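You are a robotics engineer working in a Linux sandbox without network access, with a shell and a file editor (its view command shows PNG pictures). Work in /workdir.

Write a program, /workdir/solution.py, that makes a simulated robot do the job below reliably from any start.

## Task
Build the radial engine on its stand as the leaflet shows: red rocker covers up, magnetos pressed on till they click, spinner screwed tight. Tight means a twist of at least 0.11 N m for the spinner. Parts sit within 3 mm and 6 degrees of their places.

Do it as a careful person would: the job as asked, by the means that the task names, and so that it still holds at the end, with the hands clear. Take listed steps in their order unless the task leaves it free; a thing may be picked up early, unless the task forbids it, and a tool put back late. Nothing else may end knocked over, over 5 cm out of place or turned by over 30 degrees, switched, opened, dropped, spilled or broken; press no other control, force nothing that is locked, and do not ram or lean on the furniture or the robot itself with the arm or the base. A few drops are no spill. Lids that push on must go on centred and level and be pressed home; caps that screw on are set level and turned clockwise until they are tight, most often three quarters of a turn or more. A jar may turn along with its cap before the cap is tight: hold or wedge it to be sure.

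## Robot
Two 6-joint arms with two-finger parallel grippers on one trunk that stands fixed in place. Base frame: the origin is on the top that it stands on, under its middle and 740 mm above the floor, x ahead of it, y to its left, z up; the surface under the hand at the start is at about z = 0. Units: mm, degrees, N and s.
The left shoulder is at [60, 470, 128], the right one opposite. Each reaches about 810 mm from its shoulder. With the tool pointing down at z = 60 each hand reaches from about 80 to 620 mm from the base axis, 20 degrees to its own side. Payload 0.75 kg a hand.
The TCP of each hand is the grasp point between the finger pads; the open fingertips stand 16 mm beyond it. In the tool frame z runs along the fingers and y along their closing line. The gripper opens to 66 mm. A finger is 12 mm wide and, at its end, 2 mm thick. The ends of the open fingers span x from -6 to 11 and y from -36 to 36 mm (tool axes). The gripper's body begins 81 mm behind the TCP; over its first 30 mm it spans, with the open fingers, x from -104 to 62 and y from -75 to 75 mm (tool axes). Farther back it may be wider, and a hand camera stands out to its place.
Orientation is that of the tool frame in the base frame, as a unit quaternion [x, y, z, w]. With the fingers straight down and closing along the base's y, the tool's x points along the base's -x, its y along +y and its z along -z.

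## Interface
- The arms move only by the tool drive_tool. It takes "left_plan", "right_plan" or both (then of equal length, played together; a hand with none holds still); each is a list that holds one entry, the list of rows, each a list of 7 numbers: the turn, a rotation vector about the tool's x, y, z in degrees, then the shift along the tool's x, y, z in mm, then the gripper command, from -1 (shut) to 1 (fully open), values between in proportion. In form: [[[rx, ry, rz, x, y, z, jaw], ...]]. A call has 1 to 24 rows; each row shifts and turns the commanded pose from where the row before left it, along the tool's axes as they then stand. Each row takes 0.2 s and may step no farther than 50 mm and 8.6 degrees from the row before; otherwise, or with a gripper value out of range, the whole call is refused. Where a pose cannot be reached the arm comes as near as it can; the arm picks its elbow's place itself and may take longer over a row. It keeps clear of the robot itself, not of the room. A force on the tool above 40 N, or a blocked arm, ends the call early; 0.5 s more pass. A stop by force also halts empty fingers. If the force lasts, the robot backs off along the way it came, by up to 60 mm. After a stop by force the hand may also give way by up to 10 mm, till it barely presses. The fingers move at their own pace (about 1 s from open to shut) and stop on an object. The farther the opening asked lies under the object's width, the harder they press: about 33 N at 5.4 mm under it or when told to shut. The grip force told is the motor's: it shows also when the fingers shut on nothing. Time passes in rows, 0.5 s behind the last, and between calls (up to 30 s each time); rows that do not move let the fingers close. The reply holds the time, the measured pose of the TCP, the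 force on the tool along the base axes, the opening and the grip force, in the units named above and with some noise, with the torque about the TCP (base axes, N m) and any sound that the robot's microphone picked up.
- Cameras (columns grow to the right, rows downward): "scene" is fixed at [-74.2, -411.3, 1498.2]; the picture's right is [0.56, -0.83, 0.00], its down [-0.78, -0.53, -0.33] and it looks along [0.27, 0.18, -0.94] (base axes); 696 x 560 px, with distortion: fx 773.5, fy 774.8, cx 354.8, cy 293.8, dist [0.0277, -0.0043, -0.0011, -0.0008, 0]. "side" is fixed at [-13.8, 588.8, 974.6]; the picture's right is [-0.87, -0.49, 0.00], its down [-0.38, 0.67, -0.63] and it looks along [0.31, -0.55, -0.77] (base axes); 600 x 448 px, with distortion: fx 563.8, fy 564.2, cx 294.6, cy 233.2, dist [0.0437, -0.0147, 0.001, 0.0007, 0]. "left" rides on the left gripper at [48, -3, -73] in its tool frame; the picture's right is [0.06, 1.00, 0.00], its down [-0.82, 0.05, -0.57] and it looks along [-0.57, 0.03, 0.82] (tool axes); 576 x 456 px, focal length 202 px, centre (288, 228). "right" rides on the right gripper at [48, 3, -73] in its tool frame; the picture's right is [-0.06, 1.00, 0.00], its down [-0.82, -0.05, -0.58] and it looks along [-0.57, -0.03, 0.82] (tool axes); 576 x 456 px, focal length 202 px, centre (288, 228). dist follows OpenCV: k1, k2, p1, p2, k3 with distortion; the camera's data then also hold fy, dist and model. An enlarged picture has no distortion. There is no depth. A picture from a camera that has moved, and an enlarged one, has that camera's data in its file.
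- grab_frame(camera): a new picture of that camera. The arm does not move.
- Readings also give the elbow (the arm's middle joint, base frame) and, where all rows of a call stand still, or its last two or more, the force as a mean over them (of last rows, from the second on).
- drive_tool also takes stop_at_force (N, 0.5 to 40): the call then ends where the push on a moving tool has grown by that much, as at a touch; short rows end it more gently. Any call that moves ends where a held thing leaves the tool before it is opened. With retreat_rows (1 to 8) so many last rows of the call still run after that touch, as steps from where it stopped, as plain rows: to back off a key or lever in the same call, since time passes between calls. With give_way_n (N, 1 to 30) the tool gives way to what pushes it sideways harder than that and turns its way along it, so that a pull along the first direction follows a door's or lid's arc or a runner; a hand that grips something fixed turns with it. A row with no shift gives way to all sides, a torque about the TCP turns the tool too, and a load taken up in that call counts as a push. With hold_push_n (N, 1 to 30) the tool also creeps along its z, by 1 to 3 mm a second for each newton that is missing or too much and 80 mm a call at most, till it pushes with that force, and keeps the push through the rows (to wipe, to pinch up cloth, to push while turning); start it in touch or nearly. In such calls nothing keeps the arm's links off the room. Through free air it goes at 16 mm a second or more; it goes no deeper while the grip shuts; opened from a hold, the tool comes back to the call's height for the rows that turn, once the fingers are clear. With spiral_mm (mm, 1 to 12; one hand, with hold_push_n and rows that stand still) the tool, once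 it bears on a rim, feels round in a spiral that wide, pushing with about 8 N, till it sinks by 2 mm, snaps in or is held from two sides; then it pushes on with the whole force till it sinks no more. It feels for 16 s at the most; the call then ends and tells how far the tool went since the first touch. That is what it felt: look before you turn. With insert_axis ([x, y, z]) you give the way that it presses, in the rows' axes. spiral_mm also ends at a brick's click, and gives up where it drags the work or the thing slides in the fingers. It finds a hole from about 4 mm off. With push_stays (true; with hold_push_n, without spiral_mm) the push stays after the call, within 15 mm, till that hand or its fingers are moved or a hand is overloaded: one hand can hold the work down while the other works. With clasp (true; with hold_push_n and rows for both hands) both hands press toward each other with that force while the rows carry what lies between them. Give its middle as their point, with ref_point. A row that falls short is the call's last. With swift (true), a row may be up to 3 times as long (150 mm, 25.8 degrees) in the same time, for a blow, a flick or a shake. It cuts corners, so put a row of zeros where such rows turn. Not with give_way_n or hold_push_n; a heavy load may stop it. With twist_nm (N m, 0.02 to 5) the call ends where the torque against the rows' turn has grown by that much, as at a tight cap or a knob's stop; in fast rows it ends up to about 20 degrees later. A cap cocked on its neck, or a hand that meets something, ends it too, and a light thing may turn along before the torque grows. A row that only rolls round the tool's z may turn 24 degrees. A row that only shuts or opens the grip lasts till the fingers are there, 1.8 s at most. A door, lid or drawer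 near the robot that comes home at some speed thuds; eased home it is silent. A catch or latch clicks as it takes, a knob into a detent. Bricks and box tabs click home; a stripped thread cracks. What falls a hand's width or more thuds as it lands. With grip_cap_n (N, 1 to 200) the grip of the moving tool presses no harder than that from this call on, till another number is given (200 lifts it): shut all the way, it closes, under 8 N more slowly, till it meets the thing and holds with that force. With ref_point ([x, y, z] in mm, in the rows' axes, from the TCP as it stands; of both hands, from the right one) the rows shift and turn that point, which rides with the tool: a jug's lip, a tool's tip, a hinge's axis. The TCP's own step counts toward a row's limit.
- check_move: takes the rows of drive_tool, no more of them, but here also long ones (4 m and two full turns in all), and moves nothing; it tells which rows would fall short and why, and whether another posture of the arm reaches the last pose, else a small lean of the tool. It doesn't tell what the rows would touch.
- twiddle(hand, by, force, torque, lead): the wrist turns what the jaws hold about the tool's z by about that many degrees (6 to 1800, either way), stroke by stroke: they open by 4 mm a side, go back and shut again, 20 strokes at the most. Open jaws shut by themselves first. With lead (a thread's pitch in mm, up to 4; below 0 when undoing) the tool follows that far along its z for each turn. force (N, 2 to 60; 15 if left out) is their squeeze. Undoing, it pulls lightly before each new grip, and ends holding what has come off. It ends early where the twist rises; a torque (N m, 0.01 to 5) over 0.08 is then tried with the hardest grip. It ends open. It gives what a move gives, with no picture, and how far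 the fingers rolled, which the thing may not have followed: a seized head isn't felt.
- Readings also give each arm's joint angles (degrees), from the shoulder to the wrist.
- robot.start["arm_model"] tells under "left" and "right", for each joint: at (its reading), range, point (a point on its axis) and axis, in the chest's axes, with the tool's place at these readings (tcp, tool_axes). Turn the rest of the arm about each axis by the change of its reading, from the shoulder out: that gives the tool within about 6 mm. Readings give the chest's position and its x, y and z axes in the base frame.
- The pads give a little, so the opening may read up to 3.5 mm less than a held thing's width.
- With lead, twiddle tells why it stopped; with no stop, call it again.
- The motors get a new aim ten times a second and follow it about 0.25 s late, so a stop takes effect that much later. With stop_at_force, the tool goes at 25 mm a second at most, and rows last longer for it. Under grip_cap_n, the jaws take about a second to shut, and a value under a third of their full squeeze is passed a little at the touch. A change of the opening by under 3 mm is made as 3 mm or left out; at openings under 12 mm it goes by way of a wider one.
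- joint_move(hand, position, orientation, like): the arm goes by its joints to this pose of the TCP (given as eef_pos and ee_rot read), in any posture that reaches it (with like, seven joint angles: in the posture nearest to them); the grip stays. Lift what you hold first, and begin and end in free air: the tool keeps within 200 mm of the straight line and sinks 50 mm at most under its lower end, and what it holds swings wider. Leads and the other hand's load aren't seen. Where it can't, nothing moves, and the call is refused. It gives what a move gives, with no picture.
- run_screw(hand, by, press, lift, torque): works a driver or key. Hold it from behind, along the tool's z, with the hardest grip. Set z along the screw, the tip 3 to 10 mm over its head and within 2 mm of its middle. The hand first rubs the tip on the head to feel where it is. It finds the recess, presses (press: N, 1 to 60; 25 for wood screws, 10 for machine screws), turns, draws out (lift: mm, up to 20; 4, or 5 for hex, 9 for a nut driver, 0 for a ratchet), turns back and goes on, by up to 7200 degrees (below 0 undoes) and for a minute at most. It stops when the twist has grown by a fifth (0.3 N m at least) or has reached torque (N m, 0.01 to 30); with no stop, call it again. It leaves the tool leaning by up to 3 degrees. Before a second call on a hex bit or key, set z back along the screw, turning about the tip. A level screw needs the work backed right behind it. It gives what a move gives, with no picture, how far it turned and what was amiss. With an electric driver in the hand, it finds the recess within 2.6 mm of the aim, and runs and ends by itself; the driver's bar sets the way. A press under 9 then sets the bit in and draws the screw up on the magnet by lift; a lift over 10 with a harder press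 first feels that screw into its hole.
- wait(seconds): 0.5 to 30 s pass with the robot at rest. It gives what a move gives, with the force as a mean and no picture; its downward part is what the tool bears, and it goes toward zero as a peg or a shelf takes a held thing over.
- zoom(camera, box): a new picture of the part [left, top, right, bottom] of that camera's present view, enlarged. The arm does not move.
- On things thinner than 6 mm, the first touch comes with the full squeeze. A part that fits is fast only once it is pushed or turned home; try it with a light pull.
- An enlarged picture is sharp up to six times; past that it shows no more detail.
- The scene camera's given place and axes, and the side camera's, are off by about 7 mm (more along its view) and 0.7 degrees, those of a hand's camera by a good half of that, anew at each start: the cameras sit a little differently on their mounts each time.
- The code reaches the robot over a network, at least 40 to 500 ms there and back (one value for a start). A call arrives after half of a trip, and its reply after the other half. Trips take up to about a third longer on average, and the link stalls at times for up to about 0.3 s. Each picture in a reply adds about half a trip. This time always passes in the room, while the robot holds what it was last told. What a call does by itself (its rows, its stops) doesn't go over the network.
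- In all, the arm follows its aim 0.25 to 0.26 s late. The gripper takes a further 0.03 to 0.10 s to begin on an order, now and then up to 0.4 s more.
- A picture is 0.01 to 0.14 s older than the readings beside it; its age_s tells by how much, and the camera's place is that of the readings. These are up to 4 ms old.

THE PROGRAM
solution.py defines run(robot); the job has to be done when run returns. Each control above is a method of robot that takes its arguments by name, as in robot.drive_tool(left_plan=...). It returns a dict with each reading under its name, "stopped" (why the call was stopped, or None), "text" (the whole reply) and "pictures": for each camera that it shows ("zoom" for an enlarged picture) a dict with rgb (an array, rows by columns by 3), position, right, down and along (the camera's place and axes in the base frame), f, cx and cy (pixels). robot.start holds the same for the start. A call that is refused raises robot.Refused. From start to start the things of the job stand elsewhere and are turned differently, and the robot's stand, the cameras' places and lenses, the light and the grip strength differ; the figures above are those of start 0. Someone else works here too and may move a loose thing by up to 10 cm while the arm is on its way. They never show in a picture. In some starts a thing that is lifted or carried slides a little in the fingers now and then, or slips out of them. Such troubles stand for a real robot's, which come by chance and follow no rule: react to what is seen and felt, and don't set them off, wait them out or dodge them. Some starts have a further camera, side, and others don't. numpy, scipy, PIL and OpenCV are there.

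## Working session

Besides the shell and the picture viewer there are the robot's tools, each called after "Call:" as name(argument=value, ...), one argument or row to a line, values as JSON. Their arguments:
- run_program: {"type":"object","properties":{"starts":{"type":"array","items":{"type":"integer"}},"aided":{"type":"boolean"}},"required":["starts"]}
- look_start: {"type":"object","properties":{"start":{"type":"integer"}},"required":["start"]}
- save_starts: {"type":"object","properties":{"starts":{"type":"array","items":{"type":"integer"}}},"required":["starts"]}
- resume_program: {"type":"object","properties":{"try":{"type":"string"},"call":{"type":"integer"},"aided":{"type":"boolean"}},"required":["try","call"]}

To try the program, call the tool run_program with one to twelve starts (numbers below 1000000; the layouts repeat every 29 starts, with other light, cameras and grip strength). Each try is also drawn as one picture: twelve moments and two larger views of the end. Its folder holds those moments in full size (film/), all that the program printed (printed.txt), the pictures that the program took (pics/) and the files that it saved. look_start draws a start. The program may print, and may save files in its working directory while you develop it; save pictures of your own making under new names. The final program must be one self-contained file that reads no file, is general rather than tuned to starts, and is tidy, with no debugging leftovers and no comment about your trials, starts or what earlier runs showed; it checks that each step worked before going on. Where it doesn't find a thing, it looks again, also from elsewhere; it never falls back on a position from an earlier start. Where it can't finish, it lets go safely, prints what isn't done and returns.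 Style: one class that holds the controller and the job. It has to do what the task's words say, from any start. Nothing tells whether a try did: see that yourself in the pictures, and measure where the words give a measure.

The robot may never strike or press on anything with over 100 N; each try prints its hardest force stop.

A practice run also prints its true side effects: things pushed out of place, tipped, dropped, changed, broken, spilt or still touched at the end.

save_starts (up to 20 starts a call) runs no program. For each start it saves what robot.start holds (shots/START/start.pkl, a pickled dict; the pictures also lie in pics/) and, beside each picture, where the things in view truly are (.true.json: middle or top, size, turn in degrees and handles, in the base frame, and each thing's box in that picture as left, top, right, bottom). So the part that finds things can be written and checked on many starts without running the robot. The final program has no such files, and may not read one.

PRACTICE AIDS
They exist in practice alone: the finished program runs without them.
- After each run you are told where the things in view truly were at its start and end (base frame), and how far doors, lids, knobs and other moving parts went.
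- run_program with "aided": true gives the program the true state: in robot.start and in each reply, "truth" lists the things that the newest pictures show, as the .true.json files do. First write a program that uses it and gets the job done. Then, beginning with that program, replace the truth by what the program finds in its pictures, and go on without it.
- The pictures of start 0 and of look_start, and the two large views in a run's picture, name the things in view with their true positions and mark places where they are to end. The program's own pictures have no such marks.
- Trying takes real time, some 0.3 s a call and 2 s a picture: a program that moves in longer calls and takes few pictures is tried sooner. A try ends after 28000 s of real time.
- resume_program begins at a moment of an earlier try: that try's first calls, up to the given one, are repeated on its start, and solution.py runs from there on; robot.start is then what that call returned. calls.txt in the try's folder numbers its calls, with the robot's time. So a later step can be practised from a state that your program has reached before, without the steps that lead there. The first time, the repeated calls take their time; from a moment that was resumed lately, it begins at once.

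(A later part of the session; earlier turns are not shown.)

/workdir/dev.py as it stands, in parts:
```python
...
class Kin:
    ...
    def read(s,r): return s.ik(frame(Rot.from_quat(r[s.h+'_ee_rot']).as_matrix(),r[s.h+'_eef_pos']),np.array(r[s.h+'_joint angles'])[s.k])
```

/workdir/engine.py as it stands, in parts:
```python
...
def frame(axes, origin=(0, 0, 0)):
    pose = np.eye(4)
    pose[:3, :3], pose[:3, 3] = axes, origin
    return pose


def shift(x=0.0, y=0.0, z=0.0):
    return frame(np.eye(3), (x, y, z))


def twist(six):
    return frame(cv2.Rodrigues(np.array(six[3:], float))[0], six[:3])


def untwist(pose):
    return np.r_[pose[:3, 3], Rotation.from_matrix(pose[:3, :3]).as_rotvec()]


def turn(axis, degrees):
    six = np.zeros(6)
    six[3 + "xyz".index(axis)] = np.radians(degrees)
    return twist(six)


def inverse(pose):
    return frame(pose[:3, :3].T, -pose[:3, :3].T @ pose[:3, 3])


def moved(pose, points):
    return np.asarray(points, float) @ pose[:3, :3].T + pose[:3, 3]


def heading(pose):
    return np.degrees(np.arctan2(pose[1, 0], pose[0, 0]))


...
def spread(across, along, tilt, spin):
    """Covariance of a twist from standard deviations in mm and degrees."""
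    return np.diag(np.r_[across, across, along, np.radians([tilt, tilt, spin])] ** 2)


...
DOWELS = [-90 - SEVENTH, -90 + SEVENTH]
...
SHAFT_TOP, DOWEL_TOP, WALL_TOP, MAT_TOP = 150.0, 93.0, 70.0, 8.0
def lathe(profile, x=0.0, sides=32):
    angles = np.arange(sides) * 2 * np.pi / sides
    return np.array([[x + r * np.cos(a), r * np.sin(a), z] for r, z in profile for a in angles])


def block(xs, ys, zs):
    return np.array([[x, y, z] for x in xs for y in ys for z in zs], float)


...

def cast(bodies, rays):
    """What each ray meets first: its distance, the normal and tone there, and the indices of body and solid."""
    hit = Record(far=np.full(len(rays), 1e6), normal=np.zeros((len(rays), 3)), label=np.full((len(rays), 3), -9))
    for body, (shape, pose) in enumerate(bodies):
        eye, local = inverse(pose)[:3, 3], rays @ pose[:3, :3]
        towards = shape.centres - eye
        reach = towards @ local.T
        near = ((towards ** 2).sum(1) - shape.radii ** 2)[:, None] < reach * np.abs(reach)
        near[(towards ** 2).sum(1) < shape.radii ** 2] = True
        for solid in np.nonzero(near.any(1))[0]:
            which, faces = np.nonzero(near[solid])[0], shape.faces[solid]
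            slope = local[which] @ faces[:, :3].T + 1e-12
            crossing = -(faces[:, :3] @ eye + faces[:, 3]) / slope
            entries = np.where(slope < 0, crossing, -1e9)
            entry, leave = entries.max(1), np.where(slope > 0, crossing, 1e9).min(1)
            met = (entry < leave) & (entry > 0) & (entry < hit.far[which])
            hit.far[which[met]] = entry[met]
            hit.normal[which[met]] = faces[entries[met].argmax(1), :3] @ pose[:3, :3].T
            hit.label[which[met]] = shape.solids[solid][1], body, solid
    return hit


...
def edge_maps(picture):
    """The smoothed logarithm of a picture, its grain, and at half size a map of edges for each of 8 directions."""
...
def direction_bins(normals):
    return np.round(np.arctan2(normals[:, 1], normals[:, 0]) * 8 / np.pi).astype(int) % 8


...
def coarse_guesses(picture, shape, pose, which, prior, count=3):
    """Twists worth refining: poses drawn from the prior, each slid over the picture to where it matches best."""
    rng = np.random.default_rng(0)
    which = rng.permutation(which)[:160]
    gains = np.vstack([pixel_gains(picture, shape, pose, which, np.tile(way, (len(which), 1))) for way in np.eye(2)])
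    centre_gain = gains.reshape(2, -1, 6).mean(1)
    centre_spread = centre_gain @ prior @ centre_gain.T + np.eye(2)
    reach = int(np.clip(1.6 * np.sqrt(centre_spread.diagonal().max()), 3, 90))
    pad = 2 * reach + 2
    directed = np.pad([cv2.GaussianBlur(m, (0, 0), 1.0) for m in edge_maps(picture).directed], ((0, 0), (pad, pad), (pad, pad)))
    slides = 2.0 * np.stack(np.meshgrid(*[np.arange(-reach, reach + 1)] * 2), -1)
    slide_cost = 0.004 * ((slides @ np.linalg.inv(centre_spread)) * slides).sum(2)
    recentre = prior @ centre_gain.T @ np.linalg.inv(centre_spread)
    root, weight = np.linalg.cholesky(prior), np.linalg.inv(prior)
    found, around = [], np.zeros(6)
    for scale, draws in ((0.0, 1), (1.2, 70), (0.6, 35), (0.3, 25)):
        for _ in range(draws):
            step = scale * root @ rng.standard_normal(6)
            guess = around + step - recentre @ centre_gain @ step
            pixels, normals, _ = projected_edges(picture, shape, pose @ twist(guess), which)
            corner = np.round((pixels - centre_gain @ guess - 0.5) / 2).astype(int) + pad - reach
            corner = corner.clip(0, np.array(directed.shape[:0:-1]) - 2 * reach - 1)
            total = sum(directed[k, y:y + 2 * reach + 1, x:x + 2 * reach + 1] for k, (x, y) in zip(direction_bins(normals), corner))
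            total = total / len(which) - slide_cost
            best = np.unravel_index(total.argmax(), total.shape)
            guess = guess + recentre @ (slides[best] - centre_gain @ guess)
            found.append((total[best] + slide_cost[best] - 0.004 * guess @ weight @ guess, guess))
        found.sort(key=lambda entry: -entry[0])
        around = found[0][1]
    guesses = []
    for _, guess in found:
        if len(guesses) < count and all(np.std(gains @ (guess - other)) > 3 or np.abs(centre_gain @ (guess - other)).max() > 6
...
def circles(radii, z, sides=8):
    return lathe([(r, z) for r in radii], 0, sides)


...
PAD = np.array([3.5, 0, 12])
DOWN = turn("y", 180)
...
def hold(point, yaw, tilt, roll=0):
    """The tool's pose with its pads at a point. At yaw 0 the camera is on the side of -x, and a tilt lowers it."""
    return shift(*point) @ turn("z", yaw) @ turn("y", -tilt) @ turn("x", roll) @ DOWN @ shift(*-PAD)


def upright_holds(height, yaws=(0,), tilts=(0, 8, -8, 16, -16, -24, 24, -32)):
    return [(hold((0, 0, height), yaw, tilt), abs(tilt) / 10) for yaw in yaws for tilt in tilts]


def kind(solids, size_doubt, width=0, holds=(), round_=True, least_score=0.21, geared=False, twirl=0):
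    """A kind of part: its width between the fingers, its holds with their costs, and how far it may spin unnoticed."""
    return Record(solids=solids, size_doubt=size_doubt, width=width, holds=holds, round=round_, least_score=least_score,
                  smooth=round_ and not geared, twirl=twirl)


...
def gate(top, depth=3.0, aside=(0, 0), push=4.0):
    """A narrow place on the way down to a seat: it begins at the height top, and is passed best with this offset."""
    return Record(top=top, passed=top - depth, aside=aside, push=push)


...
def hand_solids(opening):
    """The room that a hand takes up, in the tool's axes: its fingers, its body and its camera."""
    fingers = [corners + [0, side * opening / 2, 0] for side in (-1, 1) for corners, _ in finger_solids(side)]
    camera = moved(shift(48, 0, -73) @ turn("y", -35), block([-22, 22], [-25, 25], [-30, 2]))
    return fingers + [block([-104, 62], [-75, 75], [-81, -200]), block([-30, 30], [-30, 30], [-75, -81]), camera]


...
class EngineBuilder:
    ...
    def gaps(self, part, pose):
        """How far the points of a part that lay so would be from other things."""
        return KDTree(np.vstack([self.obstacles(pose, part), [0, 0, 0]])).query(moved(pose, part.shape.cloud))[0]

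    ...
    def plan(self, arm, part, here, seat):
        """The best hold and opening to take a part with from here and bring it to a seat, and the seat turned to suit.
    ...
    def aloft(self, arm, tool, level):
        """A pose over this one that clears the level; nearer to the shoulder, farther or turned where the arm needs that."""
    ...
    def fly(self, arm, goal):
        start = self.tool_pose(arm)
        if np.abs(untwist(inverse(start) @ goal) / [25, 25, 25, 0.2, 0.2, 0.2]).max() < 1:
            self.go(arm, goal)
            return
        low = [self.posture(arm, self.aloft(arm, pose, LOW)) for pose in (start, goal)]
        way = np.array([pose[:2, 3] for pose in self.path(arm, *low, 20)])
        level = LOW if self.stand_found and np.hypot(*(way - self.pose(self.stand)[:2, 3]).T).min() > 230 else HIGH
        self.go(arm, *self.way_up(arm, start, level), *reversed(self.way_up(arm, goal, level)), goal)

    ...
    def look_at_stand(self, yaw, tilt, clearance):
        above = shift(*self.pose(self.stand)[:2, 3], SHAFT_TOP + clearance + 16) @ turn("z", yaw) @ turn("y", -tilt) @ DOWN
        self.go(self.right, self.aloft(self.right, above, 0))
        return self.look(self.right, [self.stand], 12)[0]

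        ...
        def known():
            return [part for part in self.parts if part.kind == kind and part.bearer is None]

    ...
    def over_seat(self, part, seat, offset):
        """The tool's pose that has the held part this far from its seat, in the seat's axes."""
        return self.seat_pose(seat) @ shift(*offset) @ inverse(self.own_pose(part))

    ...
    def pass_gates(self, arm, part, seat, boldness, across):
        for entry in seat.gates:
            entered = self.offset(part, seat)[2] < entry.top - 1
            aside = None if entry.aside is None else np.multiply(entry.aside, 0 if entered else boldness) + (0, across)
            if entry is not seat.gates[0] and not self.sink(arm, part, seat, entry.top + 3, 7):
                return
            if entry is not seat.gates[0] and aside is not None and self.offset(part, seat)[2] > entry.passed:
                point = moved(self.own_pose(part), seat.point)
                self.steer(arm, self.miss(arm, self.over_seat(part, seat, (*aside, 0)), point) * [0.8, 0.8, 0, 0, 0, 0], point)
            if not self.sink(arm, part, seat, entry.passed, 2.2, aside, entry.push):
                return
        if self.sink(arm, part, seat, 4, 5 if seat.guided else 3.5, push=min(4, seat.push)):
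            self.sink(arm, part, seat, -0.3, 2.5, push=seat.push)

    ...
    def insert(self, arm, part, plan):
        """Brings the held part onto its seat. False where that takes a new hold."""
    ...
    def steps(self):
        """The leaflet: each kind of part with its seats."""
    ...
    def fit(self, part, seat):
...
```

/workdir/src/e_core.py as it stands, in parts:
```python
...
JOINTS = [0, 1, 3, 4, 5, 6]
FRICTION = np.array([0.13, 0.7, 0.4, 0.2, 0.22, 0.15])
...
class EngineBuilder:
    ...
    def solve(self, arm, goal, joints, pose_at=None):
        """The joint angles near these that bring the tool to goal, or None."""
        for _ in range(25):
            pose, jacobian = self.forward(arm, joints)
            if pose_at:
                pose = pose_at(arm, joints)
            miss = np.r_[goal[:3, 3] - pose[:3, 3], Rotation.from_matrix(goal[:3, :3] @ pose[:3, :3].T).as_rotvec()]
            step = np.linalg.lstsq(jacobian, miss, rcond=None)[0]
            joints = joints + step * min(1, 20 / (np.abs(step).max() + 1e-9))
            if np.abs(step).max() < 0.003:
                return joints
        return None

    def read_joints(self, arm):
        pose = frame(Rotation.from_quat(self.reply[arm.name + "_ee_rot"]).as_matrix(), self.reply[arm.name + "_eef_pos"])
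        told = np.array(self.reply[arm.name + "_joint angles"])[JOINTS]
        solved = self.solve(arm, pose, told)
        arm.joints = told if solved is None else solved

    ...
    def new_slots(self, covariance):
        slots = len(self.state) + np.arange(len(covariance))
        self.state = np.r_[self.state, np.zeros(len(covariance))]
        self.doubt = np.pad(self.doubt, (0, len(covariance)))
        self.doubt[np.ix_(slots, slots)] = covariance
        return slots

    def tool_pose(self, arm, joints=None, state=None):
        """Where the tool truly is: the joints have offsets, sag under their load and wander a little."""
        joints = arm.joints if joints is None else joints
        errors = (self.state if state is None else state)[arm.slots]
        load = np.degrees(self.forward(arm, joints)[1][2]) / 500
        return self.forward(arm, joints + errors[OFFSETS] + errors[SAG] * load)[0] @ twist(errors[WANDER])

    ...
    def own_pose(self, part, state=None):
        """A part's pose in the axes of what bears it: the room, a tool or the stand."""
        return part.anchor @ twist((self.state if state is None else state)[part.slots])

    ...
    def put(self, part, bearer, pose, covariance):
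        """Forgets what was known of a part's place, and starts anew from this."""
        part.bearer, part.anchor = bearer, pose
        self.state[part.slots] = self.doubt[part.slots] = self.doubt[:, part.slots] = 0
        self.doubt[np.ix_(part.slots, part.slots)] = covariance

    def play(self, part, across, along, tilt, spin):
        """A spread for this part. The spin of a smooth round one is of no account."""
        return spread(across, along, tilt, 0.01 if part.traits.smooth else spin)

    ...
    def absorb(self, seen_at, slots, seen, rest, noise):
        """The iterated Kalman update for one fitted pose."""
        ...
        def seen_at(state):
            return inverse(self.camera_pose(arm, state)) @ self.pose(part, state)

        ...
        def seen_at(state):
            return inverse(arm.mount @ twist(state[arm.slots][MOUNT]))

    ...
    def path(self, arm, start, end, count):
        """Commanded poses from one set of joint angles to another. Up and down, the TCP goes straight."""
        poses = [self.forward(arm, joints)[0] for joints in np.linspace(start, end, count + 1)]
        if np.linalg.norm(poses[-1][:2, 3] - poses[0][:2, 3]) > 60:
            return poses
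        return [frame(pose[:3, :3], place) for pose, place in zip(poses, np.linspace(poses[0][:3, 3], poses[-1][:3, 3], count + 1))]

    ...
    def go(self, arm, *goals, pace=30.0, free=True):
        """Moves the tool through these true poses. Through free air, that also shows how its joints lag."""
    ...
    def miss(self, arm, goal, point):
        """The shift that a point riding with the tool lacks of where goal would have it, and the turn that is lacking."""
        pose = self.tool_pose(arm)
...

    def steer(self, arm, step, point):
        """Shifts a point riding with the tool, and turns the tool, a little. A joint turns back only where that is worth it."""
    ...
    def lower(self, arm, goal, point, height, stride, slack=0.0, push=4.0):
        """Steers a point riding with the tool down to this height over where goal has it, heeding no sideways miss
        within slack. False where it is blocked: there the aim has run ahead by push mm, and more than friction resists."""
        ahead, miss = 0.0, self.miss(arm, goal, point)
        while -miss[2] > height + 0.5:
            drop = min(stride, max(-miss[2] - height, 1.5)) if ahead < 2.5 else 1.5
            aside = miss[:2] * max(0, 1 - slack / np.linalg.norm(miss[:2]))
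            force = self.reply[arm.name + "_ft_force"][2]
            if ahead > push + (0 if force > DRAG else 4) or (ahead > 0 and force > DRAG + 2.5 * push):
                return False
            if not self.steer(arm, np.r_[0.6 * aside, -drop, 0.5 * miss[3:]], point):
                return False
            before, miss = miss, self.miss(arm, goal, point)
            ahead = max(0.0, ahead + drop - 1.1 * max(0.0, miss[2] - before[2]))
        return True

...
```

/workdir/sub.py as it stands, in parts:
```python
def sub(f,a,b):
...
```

```bash
cd /workdir && cp engine.py /tmp/engine_before.py && cp -r src /tmp/src_before && cat sub.py mk.sh && awk 'length>120{print FILENAME":"FNR": "$0}' src/*.py
```

```text
def sub(f,a,b):
    f='/workdir/'+f;s=open(f).read();assert s.count(a)==1,(f,s.count(a),a);open(f,'w').write(s.replace(a,b))
def between(f,a,z,b):
    f='/workdir/'+f;s=open(f).read();assert s.count(a)==1,(f,s.count(a),a);i=s.index(a);j=s.index(z,i) if z else len(s);open(f,'w').write(s[:i]+b+s[j:])
#!/bin/bash
cd /workdir; cat src/[a-z]_*.py > engine.py
src/b_shapes.py:121:         return moved(shift(x, 0, 8) @ turn("x", pitch), lathe([(1, 0)], 0, 24)[:, [2, 0, 1]] * [0, half_chord, half_thickness])
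src/b_shapes.py:131:     return [(lathe([(15, 1.5), (15, 12.7), (14.45, 17), (13.2, 22), (10.35, 27), (6.3, 31), (2.5, 33.4), (0.2, 34)]), 0)]
src/b_shapes.py:166:     return Record(solids=solids, faces=faces, cloud=cloud, centres=centres, corners=np.vstack([corners for corners, _ in solids]),
src/c_vision.py:58:     differ = (label[0, :, 0] != label[1, :, 0]) | ((normal[0] * normal[1]).sum(1) < 0.9) | (np.ptp(far, axis=0) > 3 * slack)
src/c_vision.py:85:         profile = profile + cv2.remap(maps.image, at[..., 0], at[..., 1], cv2.INTER_LINEAR, borderMode=cv2.BORDER_REPLICATE)
src/c_vision.py:92:     return offsets, strength ** 2 / (strength ** 2 + (1.5 * maps.grain) ** 2) * np.sqrt(np.minimum(strength, 0.1) / 0.03)
src/c_vision.py:123:     directed = np.pad([cv2.GaussianBlur(m, (0, 0), 1.0) for m in edge_maps(picture).directed], ((0, 0), (pad, pad), (pad, pad)))
src/c_vision.py:136:             total = sum(directed[k, y:y + 2 * reach + 1, x:x + 2 * reach + 1] for k, (x, y) in zip(direction_bins(normals), corner))
src/c_vision.py:145:         if len(guesses) < count and all(np.std(gains @ (guess - other)) > 3 or np.abs(centre_gain @ (guess - other)).max() > 6
src/c_w_finder.py:33:         view[seen] = np.log(cv2.remap(smooth, pixels, None, cv2.INTER_LINEAR, borderMode=cv2.BORDER_REPLICATE) + 8)[seen]
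src/d_kinds.py:31:     "cylinder": kind(cylinder_solids, 0.003, 27, [(hold((-4, 0, 13 if roll else 11), yaw, tilt, roll), cost) for yaw, tilt, roll, cost in (
src/d_kinds.py:35:     "magneto": kind(magneto_solids, 0.004, 16, upright_holds(15) + [(grip, cost + 1) for grip, cost in upright_holds(25)]),
src/d_kinds.py:46:     "stand": [("black", circles([54], 8, 16)), ("grey black", circles([12, 26], 40)), ("not black", circles([96], 0, 12)),
src/d_kinds.py:51:                  ("not red black", block([-20, 0, 20], [-24, 24], [12])), ("not red", block([-20, -10, 0, 40], [-7.5, 7.5], [28]))],
src/d_kinds.py:52:     "propeller": [("brown", block(range(-84, 85, 8), [0], [12])), ("not brown", block(range(-80, 81, 20), [-24, 24], [12])),
src/e_core.py:43:                      lag=np.c_[np.zeros(6), FRICTION], lag_doubt=np.array([np.diag([0.3, 0.25 * f]) ** 2 for f in FRICTION]),
src/e_core.py:75:         pose = frame(Rotation.from_quat(self.reply[arm.name + "_ee_rot"]).as_matrix(), self.reply[arm.name + "_eef_pos"])
src/e_core.py:81:         """Joint angles, elbow up or near seed, that truly bring the tool to goal; None if there are none within the limits,
src/e_core.py:125:         return (self.pose(part.bearer, state) if part.bearer is self.stand else self.tool_pose(part.bearer, state=state)) @ own
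src/e_core.py:128:         part = Record(kind=kind, traits=KINDS[kind], shape=self.shapes[kind], slots=self.new_slots(covariance), bearer=None,
src/e_core.py:205:         others = [part for part in self.parts if part is not first and (self.stand_found or part.bearer is not self.stand)]
src/e_core.py:252:             self.absorb(seen_at, slots, seen_at(self.state) @ twist(fit.twist), fit.rest, fit.doubt + spread(0.3, 0.3, 0.2, 0.2))
src/e_core.py:286:         """Tells the arm outright the pose that the rows are reckoned from; a push or a shortfall leaves that uncertain."""
src/e_core.py:297:         return [frame(pose[:3, :3], place) for pose, place in zip(poses, np.linspace(poses[0][:3, 3], poses[-1][:3, 3], count + 1))]
src/e_core.py:302:         rows = max(np.linalg.norm(steps[:, :3], axis=1).max() / pace, np.degrees(np.linalg.norm(steps[:, 3:], axis=1).max()) / 7.5)
src/e_core.py:310:             aimed = np.clip(target + arm.lag[:, 0] + ways * arm.lag[:, 1], arm.limits[:, 0] + 0.5, arm.limits[:, 1] - 0.5)
src/e_core.py:331:             near = np.abs(untwist(inverse(self.tool_pose(arm, targets[-1])) @ goal) / [60, 60, 60, 0.2, 0.2, 0.2]).max() < 1
src/e_core.py:338:         """The shift that a point riding with the tool lacks of where goal would have it, and the turn that is lacking."""
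src/e_core.py:340:         return np.r_[moved(goal, point) - moved(pose, point), Rotation.from_matrix(goal[:3, :3] @ pose[:3, :3].T).as_rotvec()]
src/e_core.py:343:         """Shifts a point riding with the tool, and turns the tool, a little. A joint turns back only where that is worth it."""
src/e_core.py:355:         within slack. False where it is blocked: there the aim has run ahead by push mm, and more than friction resists."""
src/f_plan.py:18:         """Grows as the hand comes near other things or stands out beyond the place of work; infinite where it would hit."""
src/f_plan.py:32:         """Near the robot's feet, asks it how much nearer and lower than this the hand could come. Infinite if hardly at all."""
src/f_plan.py:46:         alike = sum(np.exp(-((untwist(inverse(other) @ tool) / [40, 40, 40, 0.35, 0.35, 0.35]) ** 2).sum()) for other in self.tried)
src/f_plan.py:50:         """The cost and the angle of the best way to turn a hold about the upright axis of a place, if it is under the limit."""
src/f_plan.py:62:             solids = [(corners, ConvexHull(corners).equations) for corners in hand_solids(min(66, part.traits.width + spare))]
src/f_plan.py:90:         """A pose over this one that clears the level; nearer to the shoulder, farther or turned where the arm needs that."""
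src/f_plan.py:171:         """Finds the stand by its colours or, if it was moved during the work, with all that it bears round its last place.
src/f_plan.py:183:                     self.stand_found = all(self.look_at_stand(*view) for view in ((0, 0, 45), (70, 0, 30), (-40, 15, 25)))
src/f_plan.py:191:         above = shift(*self.pose(self.stand)[:2, 3], SHAFT_TOP + clearance + 16) @ turn("z", yaw) @ turn("y", -tilt) @ DOWN
src/f_plan.py:212:         """Looks from these places for the parts whose place is not known. They may lie so much off the level of the mats."""
src/f_plan.py:224:         """Searches till no part is missing: round where one was lost, all over the table, and once more from other sides."""
src/f_plan.py:226:         searches = [([(right, ahead, y + aside, 0) for ahead, aside in ((235, 120), (400, 60), (400, -240), (235, -240))],
src/g_job.py:54:         self.put(part, None, shift(*pose[:2, 3], spot[2, 3]) @ turn("z", heading(pose)), self.play(part, 5, 0.3, 0.2, 4))
src/g_job.py:75:                 second = first and self.gaps(part, first.seat.pose).min() > 10 and self.plan(self.right, part, first.seat.pose, seat)
src/g_job.py:93:         """Gets a part into the right hand, laying it elsewhere first if that makes it much easier. Returns the plan for it."""
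src/g_job.py:124:         """How far the held part has shifted at the pads, and pitched between them, since it had that pose in the tool."""
src/g_job.py:131:         return self.lower(arm, goal, moved(self.own_pose(part), seat.point), height, stride, 0.5 if aside is None else 0, push)
src/g_job.py:141:                 self.steer(arm, self.miss(arm, self.over_seat(part, seat, (*aside, 0)), point) * [0.8, 0.8, 0, 0, 0, 0], point)
src/g_job.py:161:         """Takes any other part down to its seat. Where it catches, it eases off and tries more to one side, then the other."""
src/g_job.py:228:         """Rolls the wrist clockwise, slowly where the twist rises, as far as it goes. True once the spinner is tight."""
src/g_job.py:250:             self.lower(arm, shift(*centre) @ turn("z", heading(self.tool_pose(arm)) + 180) @ part.traits.holds[0][0], PAD, 0, 4)
src/g_job.py:273:         yield "magneto", [seat_on(stand, turn("z", angle) @ shift(DOWEL_RADIUS, 0, 81), gate(12), push=12) for angle in DOWELS]
src/g_job.py:331:         self.area = Record(front=places[:, 0].max() + 25, right=min(places[:, 1].min() - 15, self.right.pivots[0][1] - 125))
```

```bash
cd /workdir && cat > /tmp/tidy.py <<'EOF'
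import sys; sys.path.insert(0,'/workdir')
from sub import sub
B,V,W,K,C,P,J=['src/'+n for n in ('b_shapes.py','c_vision.py','c_w_finder.py','d_kinds.py','e_core.py','f_plan.py','g_job.py')]
sub(B,'''        return moved(shift(x, 0, 8) @ turn("x", pitch), lathe([(1, 0)], 0, 24)[:, [2, 0, 1]] * [0, half_chord, half_thickness])
''','''        ellipse = lathe([(1, 0)], 0, 24)[:, [2, 0, 1]] * [0, half_chord, half_thickness]
        return moved(shift(x, 0, 8) @ turn("x", pitch), ellipse)
''')
sub(B,'''    return [(lathe([(15, 1.5), (15, 12.7), (14.45, 17), (13.2, 22), (10.35, 27), (6.3, 31), (2.5, 33.4), (0.2, 34)]), 0)]
''','''    profile = [(15, 1.5), (15, 12.7), (14.45, 17), (13.2, 22), (10.35, 27), (6.3, 31), (2.5, 33.4), (0.2, 34)]
    return [(lathe(profile), 0)]
''')
sub(B,'''cloud=cloud, centres=centres, corners=np.vstack([corners for corners, _ in solids]),
''','''cloud=cloud, centres=centres,
                  corners=np.vstack([corners for corners, _ in solids]),
''')
sub(V,'''    differ = (label[0, :, 0] != label[1, :, 0]) | ((normal[0] * normal[1]).sum(1) < 0.9) | (np.ptp(far, axis=0) > 3 * slack)
''','''    creased, stepped = (normal[0] * normal[1]).sum(1) < 0.9, np.ptp(far, axis=0) > 3 * slack
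    differ = (label[0, :, 0] != label[1, :, 0]) | creased | stepped
''')
sub(V,'''        profile = profile + cv2.remap(maps.image, at[..., 0], at[..., 1], cv2.INTER_LINEAR, borderMode=cv2.BORDER_REPLICATE)
''','''        profile = profile + sampled(maps.image, at)
''')
sub(V,'''def cast(bodies, rays):''','''def sampled(image, pixels):
    return cv2.remap(image, pixels[..., 0], pixels[..., 1], cv2.INTER_LINEAR, borderMode=cv2.BORDER_REPLICATE)


def cast(bodies, rays):''')
sub(V,'''    return offsets, strength ** 2 / (strength ** 2 + (1.5 * maps.grain) ** 2) * np.sqrt(np.minimum(strength, 0.1) / 0.03)
''','''    above_grain = strength ** 2 / (strength ** 2 + (1.5 * maps.grain) ** 2)
    return offsets, above_grain * np.sqrt(np.minimum(strength, 0.1) / 0.03)
''')
sub(V,'''    pad = 2 * reach + 2
    directed = np.pad([cv2.GaussianBlur(m, (0, 0), 1.0) for m in edge_maps(picture).directed], ((0, 0), (pad, pad), (pad, pad)))
''','''    pad, span = 2 * reach + 2, 2 * reach + 1
    directed = np.array([np.pad(cv2.GaussianBlur(edges, (0, 0), 1.0), pad) for edges in edge_maps(picture).directed])
''')
sub(V,'''            corner = corner.clip(0, np.array(directed.shape[:0:-1]) - 2 * reach - 1)
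            total = sum(directed[k, y:y + 2 * reach + 1, x:x + 2 * reach + 1] for k, (x, y) in zip(direction_bins(normals), corner))
''','''            corner = corner.clip(0, np.array(directed.shape[:0:-1]) - span)
            total = sum(directed[k, y:y + span, x:x + span] for k, (x, y) in zip(direction_bins(normals), corner))
''')
sub(V,'''        if len(guesses) < count and all(np.std(gains @ (guess - other)) > 3 or np.abs(centre_gain @ (guess - other)).max() > 6
                                        for other in guesses):
''','''        apart = (guess - other for other in guesses)
        if len(guesses) < count and all(np.std(gains @ d) > 3 or np.abs(centre_gain @ d).max() > 6 for d in apart):
''')
sub(W,'''        view[seen] = np.log(cv2.remap(smooth, pixels, None, cv2.INTER_LINEAR, borderMode=cv2.BORDER_REPLICATE) + 8)[seen]
''','''        view[seen] = np.log(sampled(smooth, pixels) + 8)[seen]
''')
sub(K,'''    "cylinder": kind(cylinder_solids, 0.003, 27, [(hold((-4, 0, 13 if roll else 11), yaw, tilt, roll), cost) for yaw, tilt, roll, cost in (
        (0, -18, 0, 0), (0, -24, 0, 0.3), (0, -32, 0, 2), (180, 8, 0, 1), (180, 14, 0, 1.5),
        (0, -18, 15, 3), (0, -18, -15, 3), (180, 8, 15, 3), (180, 8, -15, 3))], False),
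''','''    "cylinder": kind(cylinder_solids, 0.003, 27, cylinder_holds(), False),
''')
sub(K,'''def kind(solids,''','''def cylinder_holds():
    angles = ((0, -18, 0, 0), (0, -24, 0, 0.3), (0, -32, 0, 2), (180, 8, 0, 1), (180, 14, 0, 1.5),
              (0, -18, 15, 3), (0, -18, -15, 3), (180, 8, 15, 3), (180, 8, -15, 3))
    return [(hold((-4, 0, 13 if roll else 11), yaw, tilt, roll), cost) for yaw, tilt, roll, cost in angles]


def kind(solids,''')
sub(K,'''upright_holds(15) + [(grip, cost + 1) for grip, cost in upright_holds(25)]),
''','''
                    upright_holds(15) + [(grip, cost + 1) for grip, cost in upright_holds(25)]),
''')
sub(K,'''0.004, 16, 
''','''0.004, 16,
''')
sub(K,'''("grey black", circles([12, 26], 40)), ("not black", circles([96], 0, 12)),
              ("gold brown",''','''("grey black", circles([12, 26], 40)),
              ("not black", circles([96], 0, 12)), ("gold brown",''')
sub(K,'''("not red black", block([-20, 0, 20], [-24, 24], [12])), ("not red",''','''("not red black", block([-20, 0, 20], [-24, 24], [12])),
                 ("not red",''')
sub(K,'''[0], [12])), ("not brown", block(range(-80, 81, 20), [-24, 24], [12])),
''','''[0], [12])),
                  ("not brown", block(range(-80, 81, 20), [-24, 24], [12])),
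''')
sub(C,'''                     lag=np.c_[np.zeros(6), FRICTION], lag_doubt=np.array([np.diag([0.3, 0.25 * f]) ** 2 for f in FRICTION]),
                     ways=np.zeros(6), opening=66.0, held=None, parked=False)
''','''                     lag_doubt=np.array([np.diag([0.3, 0.25 * friction]) ** 2 for friction in FRICTION]),
                     lag=np.c_[np.zeros(6), FRICTION], ways=np.zeros(6), opening=66.0, held=None, parked=False)
''')
sub(C,'''        pose = frame(Rotation.from_quat(self.reply[arm.name + "_ee_rot"]).as_matrix(), self.reply[arm.name + "_eef_pos"])
        told = np.array(self.reply[arm.name + "_joint angles"])[JOINTS]
''','''        pose = frame(Rotation.from_quat(self.reading(arm, "ee_rot")).as_matrix(), self.reading(arm, "eef_pos"))
        told = np.array(self.reading(arm, "joint angles"))[JOINTS]
''')
sub(C,'''    def read_joints(self, arm):''','''    def reading(self, arm, name):
        return self.reply[f"{arm.name}_{name}"]

    def read_joints(self, arm):''')
sub(C,'''        """Joint angles, elbow up or near seed, that truly bring the tool to goal; None if there are none within the limits,
        or if the elbow would swing out behind the shoulder over the table's edge."""''','''        """Joint angles, elbow up or near seed, that truly bring the tool to goal. None if there are none within the
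        limits, or if the elbow would swing out behind the shoulder over the table's edge."""''')
sub(C,'''        return (self.pose(part.bearer, state) if part.bearer is self.stand else self.tool_pose(part.bearer, state=state)) @ own
''','''        if part.bearer is self.stand:
            return self.pose(self.stand, state) @ own
        return self.tool_pose(part.bearer, state=state) @ own
''')
sub(C,'''slots=self.new_slots(covariance), bearer=None,
                      anchor=pose, home=None)''','''slots=self.new_slots(covariance),
                      bearer=None, anchor=pose, home=None)''')
sub(C,'''        others = [part for part in self.parts if part is not first and (self.stand_found or part.bearer is not self.stand)]
''','''        others = [part for part in self.parts
                  if part is not first and (self.stand_found or part.bearer is not self.stand)]
''')
sub(C,'''            self.absorb(seen_at, slots, seen_at(self.state) @ twist(fit.twist), fit.rest, fit.doubt + spread(0.3, 0.3, 0.2, 0.2))
''','''            noise = fit.doubt + spread(0.3, 0.3, 0.2, 0.2)
            self.absorb(seen_at, slots, seen_at(self.state) @ twist(fit.twist), fit.rest, noise)
''')
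sub(C,'''"""Tells the arm outright the pose that the rows are reckoned from; a push or a shortfall leaves that uncertain."""''',
 '''"""Tells the arm outright the pose that rows are reckoned from; a push or a shortfall leaves that uncertain."""''')
sub(C,'''        return [frame(pose[:3, :3], place) for pose, place in zip(poses, np.linspace(poses[0][:3, 3], poses[-1][:3, 3], count + 1))]
''','''        places = np.linspace(poses[0][:3, 3], poses[-1][:3, 3], count + 1)
        return [frame(pose[:3, :3], place) for pose, place in zip(poses, places)]
''')
sub(C,'''        rows = max(np.linalg.norm(steps[:, :3], axis=1).max() / pace, np.degrees(np.linalg.norm(steps[:, 3:], axis=1).max()) / 7.5)
''','''        length, angle = np.linalg.norm(steps.reshape(-1, 2, 3), axis=2).max(0)
        rows = max(length / pace, np.degrees(angle) / 7.5)
''')
sub(C,'''np.clip(target + arm.lag[:, 0] + ways * arm.lag[:, 1], arm.limits[:, 0] + 0.5, arm.limits[:, 1] - 0.5)''',
 '''np.clip(target + arm.lag[:, 0] + ways * arm.lag[:, 1], *(arm.limits + [0.5, -0.5]).T)''')
sub(C,'''            near = np.abs(untwist(inverse(self.tool_pose(arm, targets[-1])) @ goal) / [60, 60, 60, 0.2, 0.2, 0.2]).max() < 1
''','''            near = np.abs(difference(self.tool_pose(arm, targets[-1]), goal, 60, 0.2)).max() < 1
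''')
sub('src/a_geometry.py','''def heading(pose):''','''def difference(first, second, length, radians):
    """The twist from one pose to another, in units of this length and this angle."""
    return untwist(inverse(first) @ second) / np.repeat([length, radians], 3)


def lacking(pose, goal, point=(0, 0, 0)):
    """The shift that a point riding with pose lacks of where goal would have it, and the turn that is lacking."""
    rotation = Rotation.from_matrix(goal[:3, :3] @ pose[:3, :3].T)
    return np.r_[moved(goal, point) - moved(pose, point), rotation.as_rotvec()]


def heading(pose):''')
sub(C,'''            miss = np.r_[goal[:3, 3] - pose[:3, 3], Rotation.from_matrix(goal[:3, :3] @ pose[:3, :3].T).as_rotvec()]
            step = np.linalg.lstsq(jacobian, miss, rcond=None)[0]
''','''            step = np.linalg.lstsq(jacobian, lacking(pose, goal), rcond=None)[0]
''')
sub(C,'''        """The shift that a point riding with the tool lacks of where goal would have it, and the turn that is lacking."""
        pose = self.tool_pose(arm)
        return np.r_[moved(goal, point) - moved(pose, point), Rotation.from_matrix(goal[:3, :3] @ pose[:3, :3].T).as_rotvec()]
''','''        return lacking(self.tool_pose(arm), goal, point)
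''')
sub(C,'''"""Shifts a point riding with the tool, and turns the tool, a little. A joint turns back only where that is worth it."""''',
 '''"""Shifts a point riding with the tool, and turns the tool, a little. A joint turns back only where it pays."""''')
sub(C,'''heeding no sideways miss
        within slack. False where it is blocked: there the aim has run ahead by push mm, and more than friction resists."""''',
 '''heeding no sideways miss
        within slack. False where it is blocked: the aim has run ahead by push mm, and more than friction resists."""''')
sub(P,'''"""Grows as the hand comes near other things or stands out beyond the place of work; infinite where it would hit."""''',
 '''"""Grows as the hand nears other things or stands out beyond the place of work; infinite where it would hit."""''')
sub(P,'''"""Near the robot's feet, asks it how much nearer and lower than this the hand could come. Infinite if hardly at all."""''',
 '''"""Near the robot's feet, asks how much nearer and lower the hand could come. Infinite if hardly at all."""''')
sub(P,'''sum(np.exp(-((untwist(inverse(other) @ tool) / [40, 40, 40, 0.35, 0.35, 0.35]) ** 2).sum()) for other in self.tried)''',
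 '''sum(np.exp(-(difference(other, tool, 40, 0.35) ** 2).sum()) for other in self.tried)''')
sub(P,'''"""The cost and the angle of the best way to turn a hold about the upright axis of a place, if it is under the limit."""''',
 '''"""Cost and angle of the best way to turn a hold about the upright axis of a place, if under the limit."""''')
sub(P,'''            solids = [(corners, ConvexHull(corners).equations) for corners in hand_solids(min(66, part.traits.width + spare))]
''','''            opening = min(66, part.traits.width + spare)
            solids = [(corners, ConvexHull(corners).equations) for corners in hand_solids(opening)]
''')
sub(P,'''"""A pose over this one that clears the level; nearer to the shoulder, farther or turned where the arm needs that."""''',
 '''"""A pose over this one that clears the level; drawn in, pushed out or turned where the arm needs that."""''')
sub(P,'''np.abs(untwist(inverse(start) @ goal) / [25, 25, 25, 0.2, 0.2, 0.2]).max() < 1''','''np.abs(difference(start, goal, 25, 0.2)).max() < 1''')
sub(P,'''"""Finds the stand by its colours or, if it was moved during the work, with all that it bears round its last place.
''','''"""Finds the stand by its colours or, if it was moved during the work, with its load round its last place.
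''')
sub(P,'''                    self.stand_found = all(self.look_at_stand(*view) for view in ((0, 0, 45), (70, 0, 30), (-40, 15, 25)))
''','''                    views = (0, 0, 45), (70, 0, 30), (-40, 15, 25)
                    self.stand_found = all(self.look_at_stand(*view) for view in views)
''')
sub(P,'''        above = shift(*self.pose(self.stand)[:2, 3], SHAFT_TOP + clearance + 16) @ turn("z", yaw) @ turn("y", -tilt) @ DOWN
        self.go(self.right, self.aloft(self.right, above, 0))
''','''        above = shift(*self.pose(self.stand)[:2, 3], SHAFT_TOP + clearance + 16)
        self.go(self.right, self.aloft(self.right, above @ turn("z", yaw) @ turn("y", -tilt) @ DOWN, 0))
''')
sub(P,'''"""Looks from these places for the parts whose place is not known. They may lie so much off the level of the mats."""''',
 '''"""Looks from these places for the parts whose place is not known. They may lie so much off the mats' level."""''')
sub(P,'''"""Searches till no part is missing: round where one was lost, all over the table, and once more from other sides."""''',
 '''"""Searches till no part is missing: round where one was lost, all over the table, then from other sides."""''')
sub(P,'''        searches = [([(right, ahead, y + aside, 0) for ahead, aside in ((235, 120), (400, 60), (400, -240), (235, -240))],
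                     (x, y), 520, 4 if self.area else 0.3),
                    ([(right, x - 60, y + 170, 40), (right, x + 90, y - 100, 60), (right, x - 40, y - 160, -50),
                      (self.left, x, y + 330, -30)], (x, y), 650, 4)]
''','''        straight = [(right, ahead, y + aside, 0) for ahead, aside in ((235, 120), (400, 60), (400, -240), (235, -240))]
        slanted = [(right, x - 60, y + 170, 40), (right, x + 90, y - 100, 60), (right, x - 40, y - 160, -50),
                   (self.left, x, y + 330, -30)]
        searches = [(straight, (x, y), 520, 4 if self.area else 0.3), (slanted, (x, y), 650, 4)]
''')
sub(J,'''        self.put(part, None, shift(*pose[:2, 3], spot[2, 3]) @ turn("z", heading(pose)), self.play(part, 5, 0.3, 0.2, 4))
''','''        lying = shift(*pose[:2, 3], spot[2, 3]) @ turn("z", heading(pose))
        self.put(part, None, lying, self.play(part, 5, 0.3, 0.2, 4))
''')
sub(J,'''                second = first and self.gaps(part, first.seat.pose).min() > 10 and self.plan(self.right, part, first.seat.pose, seat)
''','''                clear = first and self.gaps(part, first.seat.pose).min() > 10
                second = clear and self.plan(self.right, part, first.seat.pose, seat)
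''')
sub(J,'''"""Gets a part into the right hand, laying it elsewhere first if that makes it much easier. Returns the plan for it."""''',
 '''"""Gets a part into the right hand, laying it elsewhere first if that is much easier. Returns the plan."""''')
sub(J,'''"""How far the held part has shifted at the pads, and pitched between them, since it had that pose in the tool."""''',
 '''"""How far the held part has shifted at the pads, and pitched between them, since it lay so in the tool."""''')
sub(J,'''        return self.lower(arm, goal, moved(self.own_pose(part), seat.point), height, stride, 0.5 if aside is None else 0, push)
''','''        point = moved(self.own_pose(part), seat.point)
        return self.lower(arm, goal, point, height, stride, 0.5 if aside is None else 0, push)
''')
sub(J,'''                self.steer(arm, self.miss(arm, self.over_seat(part, seat, (*aside, 0)), point) * [0.8, 0.8, 0, 0, 0, 0], point)
''','''                miss = self.miss(arm, self.over_seat(part, seat, (*aside, 0)), point)
                self.steer(arm, miss * [0.8, 0.8, 0, 0, 0, 0], point)
''')
sub(J,'''"""Takes any other part down to its seat. Where it catches, it eases off and tries more to one side, then the other."""''',
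 '''"""Takes any other part down to its seat. Where it catches, it eases off and tries more to either side."""''')
sub(J,'''"""Rolls the wrist clockwise, slowly where the twist rises, as far as it goes. True once the spinner is tight."""''',
 '''"""Rolls the wrist clockwise as far as it goes, slowly where the twist rises. True once it meets a firm stop."""''')
sub(J,'''            self.lower(arm, shift(*centre) @ turn("z", heading(self.tool_pose(arm)) + 180) @ part.traits.holds[0][0], PAD, 0, 4)
''','''            grip = turn("z", heading(self.tool_pose(arm)) + 180) @ part.traits.holds[0][0]
            self.lower(arm, shift(*centre) @ grip, PAD, 0, 4)
''')
sub(J,'''gate(12), push=12) for angle in DOWELS]''','''gate(12), push=12)
                          for angle in DOWELS]''')
sub(J,'''        self.area = Record(front=places[:, 0].max() + 25, right=min(places[:, 1].min() - 15, self.right.pivots[0][1] - 125))
''','''        self.area = Record(front=places[:, 0].max() + 25,
                           right=min(places[:, 1].min() - 15, self.right.pivots[0][1] - 125))
''')
import re
for f in (C,P,J):
    p='/workdir/'+f; s=open(p).read()
    s=re.sub(r'self\.reply\[arm\.name \+ "_([a-z_ ]+)"\]', r'self.reading(arm, "\1")', s)
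    open(p,'w').write(s)
EOF
python /tmp/tidy.py && ./mk.sh && awk 'length>120{print FILENAME":"FNR": "$0}' src/*.py; python -c "import engine"; grep -n "self.reading(arm" engine.py | wc -l; cat offl.py | head -60; cat harness.py
```

```text
10
from harness import *
import glob
class Stub:
    class Refused(Exception): pass
    def __init__(s,start): s.start=start;s.n=0
    def check_move(s,**k): s.n+=1;return {'text':'ok'}
def offline(path):
    d,start,n=pickle.load(open(glob.glob('/workdir/runs/'+path)[0],'rb'));b=EngineBuilder(Stub(start));vars(b).update({'stand_found':True,**d})
    for p in b.parts: p.shape,p.traits=b.shapes[p.kind],KINDS[p.kind]
    return b
def left_seats(b,kind):
    for k,seats in b.steps():
        if k==kind:
            done=[p for p in b.parts if p.kind==k and p.bearer is b.stand]
            return [s for s in seats if not any(np.linalg.norm(b.offset(p,s))<8 for p in done)]
def gaps(b,part,tool,opening):
    out=[];pts=b.obstacles(tool,part);local=moved(inverse(tool),pts)
    for i,c in enumerate(hand_solids(opening)):
        f=ConvexHull(c).equations;g=(local@f[:,:3].T+f[:,3]).max(1);out.append((round(g.min(),1),i,local[g.argmin()].round(0)))
    return sorted(out,key=lambda e:e[0])[:2]
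"""Development wrapper: logs every fit, draws overlays."""
import sys,pickle,time,json,os
sys.path.insert(0,'/workdir')
import numpy as np,cv2
import engine as E
from engine import *
np.set_printoptions(precision=2,suppress=True,linewidth=220)
import builtins
def print(*a):
    with open('log.txt','a') as f: builtins.print(*a,file=f)
def both(*a): print('!!',*a);builtins.print(*a)
E.print=both
def d6(x): return np.r_[x[:3],np.degrees(x[3:])]
def overlay(pic,bodies,gain=1.6):
    im=np.clip(255*(pic['rgb']/255.)**(1/gain),0,255).astype(np.uint8).copy()
    w=visible_edges(pic,bodies,3);u=projected_edges(pic,*bodies[0],w)[0]
    for x,y in np.round(u).astype(int): im[y,x]=(0,255,0)
    return im
NAMES={'engine stand':'stand','exhaust ring':'ring','cam drum':'drum','engine cylinder':'cylinder','front crankcase':'cover','planet gear':'planet','sun gear':'sun','nose case':'nose'}
def truth_parts(things):
    out=[]
    for t in things:
        k=NAMES.get(t['name'])
        if not k: continue
        T=shift(t['centre'][0],t['centre'][1],t['foot_top_z'][0])@turn('z',t['yaw'])
        if k=='cover': T=T@shift(y=2)
        if k=='cylinder': T=T@shift(x=-1)
        out.append((k,T))
        if k=='ring': out+=[('magneto',T@shift(128,0)),('magneto',T@shift(128,-48)),('spinner',T@shift(73,130))]
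        if k=='nose': out.append(('propeller',T@shift(-72,-100)@turn('z',90)))
    return out
class Logged(EngineBuilder):
    def __init__(s,robot):
        s.n=0;s.t0=time.time();os.makedirs('fits',exist_ok=True);s.ctx=None
        real=E.fit_shape
        def spy(pic,bodies,prior):
            t=time.process_time();fit=real(pic,bodies,prior);arm,part=s.ctx or (None,None);kind=part.kind if part else 'hand'
            where='' if part is None or part.bearer is None else 'fitted' if part.bearer is s.stand else 'held'
            names={id(v):k for k,v in s.shapes.items()};names.update({id(s.finger_shapes[0]):'f0',id(s.finger_shapes[1]):'f1',id(s.open_hand):'hand'})
            ok,jpg=cv2.imencode('.png',pic['rgb'])
            rec=dict(pic={k:v for k,v in pic.items() if k in('f','cx','cy')},png=jpg,bodies=[(names.get(id(a),'stand'),b) for a,b in bodies],prior=prior,fit=fit and vars(fit),kind=kind,where=where,
                     arm=arm and arm.name,joints=arm and arm.joints,camera=arm and s.camera_pose(arm),index=part and [p is part for p in s.parts].index(True),t=s.reply['t'])
            pickle.dump(rec,open(f'fits/{s.n:03d}.pkl','wb'))
            if fit: print(f'  [{s.n}] t={s.reply["t"]} {kind} {where} score {fit.score:.2f} tw',d6(fit.twist),'sd',d6(np.sqrt(prior.diagonal())).round(1),f'{time.process_time()-t:.1f}s')
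            else: print(f'  [{s.n}] {kind} {where} not in view')
            s.n+=1;return fit
        E.fit_shape=spy
        super().__init__(robot)
    def measure(s,arm,part,pic):
        s.ctx=arm,part;r=super().measure(arm,part,pic);s.ctx=None;return r
    def move_joints(s,arm,targets,pace,free):
        q0=arm.joints;lag=arm.lag.copy();super().move_joints(arm,targets,pace,free)
        with open('moves.pkl','ab') as f: pickle.dump(dict(arm=arm.name,q0=q0,q=arm.joints,aim=arm.aim_joints,target=targets[-1],J=s.forward(arm,arm.joints)[1],F=s.reply[arm.name+'_ft_force'],T=s.reply[arm.name+'_wrist_torque'],pace=pace,free=free,t=s.reply['t'],lag=lag,caller=sys._getframe(1).f_code.co_name,held=arm.held and arm.held.kind),f)
    def lower(s,arm,goal,point,height,stride,slack=0.0,push=4.0):
        s.low=goal;r=super().lower(arm,goal,point,height,stride,slack,push);print('  lower to %.1f ->'%height,r);return r
    def steer(s,arm,step,point):
        r=super().steer(arm,step,point);m=-d6(s.miss(arm,s.low,point))
        if getattr(s,'seat',None): m=d6(np.r_[s.offset(arm.held,s.seat),untwist(inverse(s.seat_pose(s.seat))@s.pose(arm.held))[3:]])
        print('   s %4.1f | %5.2f %5.2f %6.1f | %5.2f %5.2f %5.2f | F %s w %s'%(step[2],*m,s.reply[arm.name+'_ft_force'],s.reply[arm.name+'_grip_width']));return r
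    def is_there(s,part):
        a=s.pose(part);r=super().is_there(part);b=s.pose(part)
        print('FOUND' if r else 'MIRAGE',part.kind,a[:2,3].round(),round(heading(a)),'->',b[:3,3].round(1),round(heading(b)),'overlap %.2f'%np.mean(s.gaps(part,b)<2.5));return r
    def search(s,views,near,radius,u):
        print('SEARCH',[k[:3] for k in MARKS if s.missing(k)],np.round(near),len(views));super().search(views,near,radius,u)
    def prepare(s):
        super().prepare();save(s,'start')
    def fit_one(s,kind,seats):
        i=sum(p.bearer is s.stand for p in s.parts);print('STEP',i,kind);r=super().fit_one(kind,seats);save(s,str(i));return r
    def overview(s,arm,x,y,yaw):
        real=E.colour_maps
        def spy(pics,cam):
            pickle.dump(([dict(f=p['f'],cx=p['cx'],cy=p['cy'],png=cv2.imencode('.png',p['rgb'])[1]) for p in pics],cam),open('view_%04d.pkl'%s.robot.n,'wb'));return real(pics,cam)
        E.colour_maps=spy
        try: return super().overview(arm,x,y,yaw)
        finally: E.colour_maps=real
    def pick(s,arm,part,plan):
        grip=plan.grip
        tool=s.pose(part)@grip;print('PICK',arm.name,part.kind,s.pose(part)[:3,3].round(),'tool z',tool[:3,2].round(2),'yaw %.0f'%wrapped(heading(tool)+180),'cost %.1f'%plan.cost,'opening',plan.opening)
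        super().pick(arm,part,plan);print('in hand',d6(untwist(inverse(s.own_pose(part))@inverse(grip))),s.reply[arm.name+'_grip_width'],s.reply[arm.name+'_finger_force'])
    def slide_on(s,arm,part,seat):
        s.seat=seat
        try: r=super().slide_on(arm,part,seat)
        finally: s.seat=None
        s.tell(arm,part,seat,'slid %s'%r);return r
    def ease_in(s,arm,part,seat):
        s.seat=seat
        try: r=super().ease_in(arm,part,seat)
        finally: s.seat=None
        s.tell(arm,part,seat,'slid %s'%r);return r
    def slid_since(s,part,before):
        r=super().slid_since(part,before)
        if (r>(1.5,3)).any(): print('SLIDE',part.kind,d6(untwist(shift(*-PAD)@s.own_pose(part)@inverse(before)@shift(*PAD))),s.reply['t'])
        return r
    def inspect(s,arm,part,spot):
        b=s.own_pose(part);super().inspect(arm,part,spot);print('INSPECT',d6(untwist(shift(*-PAD)@s.own_pose(part)@inverse(b)@shift(*PAD))))
    def release(s,arm,part,seat):
        r=super().release(arm,part,seat);s.tell(arm,part,seat,'left %s'%r);return r
    def wind(s,arm):
        n=len(s.twists);r=super().wind(arm);print('wind',r,s.twists[n:],arm.joints[5]);return r
    def tell(s,arm,part,seat,word):
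        print(word,d6(untwist(inverse(s.seat_pose(seat))@s.pose(part))),s.reply[arm.name+'_ft_force'],s.reply[arm.name+'_grip_width'],s.reply['t'])
    def from_truth(s):
        for k,T in truth_parts(s.robot.start['truth']):
            p=s.new_part(k,T,spread(4,.3,.2,3 if k in('stand','cylinder','cover','propeller') else 7 if k in('planet','sun') else .01))
            if k=='stand': s.stand=p
    def of(s,k): return [p for p in s.parts if p.kind==k]
_shapes={}
def load(path):
    if not _shapes:
        _shapes.update({k:make_shape(v.solids()) for k,v in KINDS.items()});_shapes.update(f0=make_shape(finger_solids(-1)),f1=make_shape(finger_solids(1)),hand=make_shape([(c+[0,33*s,0],t) for s in(-1,1) for c,t in finger_solids(s)]))
    r=pickle.load(open(path,'rb'));r['pic']['rgb']=cv2.imdecode(r['png'],1);r['B']=[(_shapes[k],T) for k,T in r['bodies']];return r

class Counted:
    """robot proxy that counts calls"""
    def __init__(s,robot,start=None,n=0): s.r=robot;s.start=start or robot.start;s.n=n;s.Refused=robot.Refused
    def __getattr__(s,name):
        f=getattr(s.r,name)
        def call(*a,**k):
            r=f(*a,**k);s.n+=1
            if k.get('hold_push_n') or name=='twiddle': print('   TEXT',[l for l in r['text'].split('\n') if not l.startswith(('left_','right_','chest','t:','right joints','left joints')) or l.startswith('right_mean')])
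            elif r.get('stopped'): print('   STOPPED',s.n,name,r['stopped'])
            for line in r['text'].split('\n'):
                if 'sound' in line.lower() or 'heard' in line.lower(): print('   SOUND',s.n,line)
            return r
        return call
def save(b,name):
    d={k:v for k,v in vars(b).items() if k not in('robot','shapes','finger_shapes','open_hand','ctx')}
    keep=[(p,p.shape,p.traits) for p in b.parts]
    for p in b.parts: p.shape=p.traits=None
    pickle.dump((d,b.robot.start,b.robot.n),open(f'cp_{name}.pkl','wb'))
    for p,a,c in keep: p.shape,p.traits=a,c
    print('== checkpoint',name,'call',b.robot.n,'t',b.reply['t'],'real %.0f'%(time.time()-b.t0))
def restore(robot,path):
    import glob
    d,start,n=pickle.load(open(glob.glob('/workdir/runs/'+path)[0],'rb'));b=Logged(Counted(robot,start,n));vars(b).update({'stand_found':True,**d});b.t0=time.time()
    for p in b.parts: p.shape,p.traits=b.shapes[p.kind],KINDS[p.kind]
    if b.stand.home is None: b.stand.home=b.pose(b.stand)
    for a in b.left,b.right: a.ways=getattr(a,'ways',np.zeros(6))
    return b
def begin(robot):
    b=Logged(Counted(robot));b.prepare();return b
def whole(robot):
    b=Logged(Counted(robot));b.build();save(b,'end');both('t',b.reply['t'],'real %.0f'%(time.time()-b.t0))
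def do_steps(b,count=99):
    b.last_seen=getattr(b,'last_seen',None)
    for k,seats in b.steps():
        done=[p for p in b.parts if p.kind==k and p.bearer is b.stand]
        seats=[s for s in seats if not any(np.linalg.norm(b.offset(p,s))<8 for p in done)]
        while seats:
            seats=b.persist(functools.partial(b.fit_one,k,seats),7);count-=1
            if not count: return
    b.withdraw()
__all__=[k for k in globals() if not k.startswith('_') and k!='print']
```

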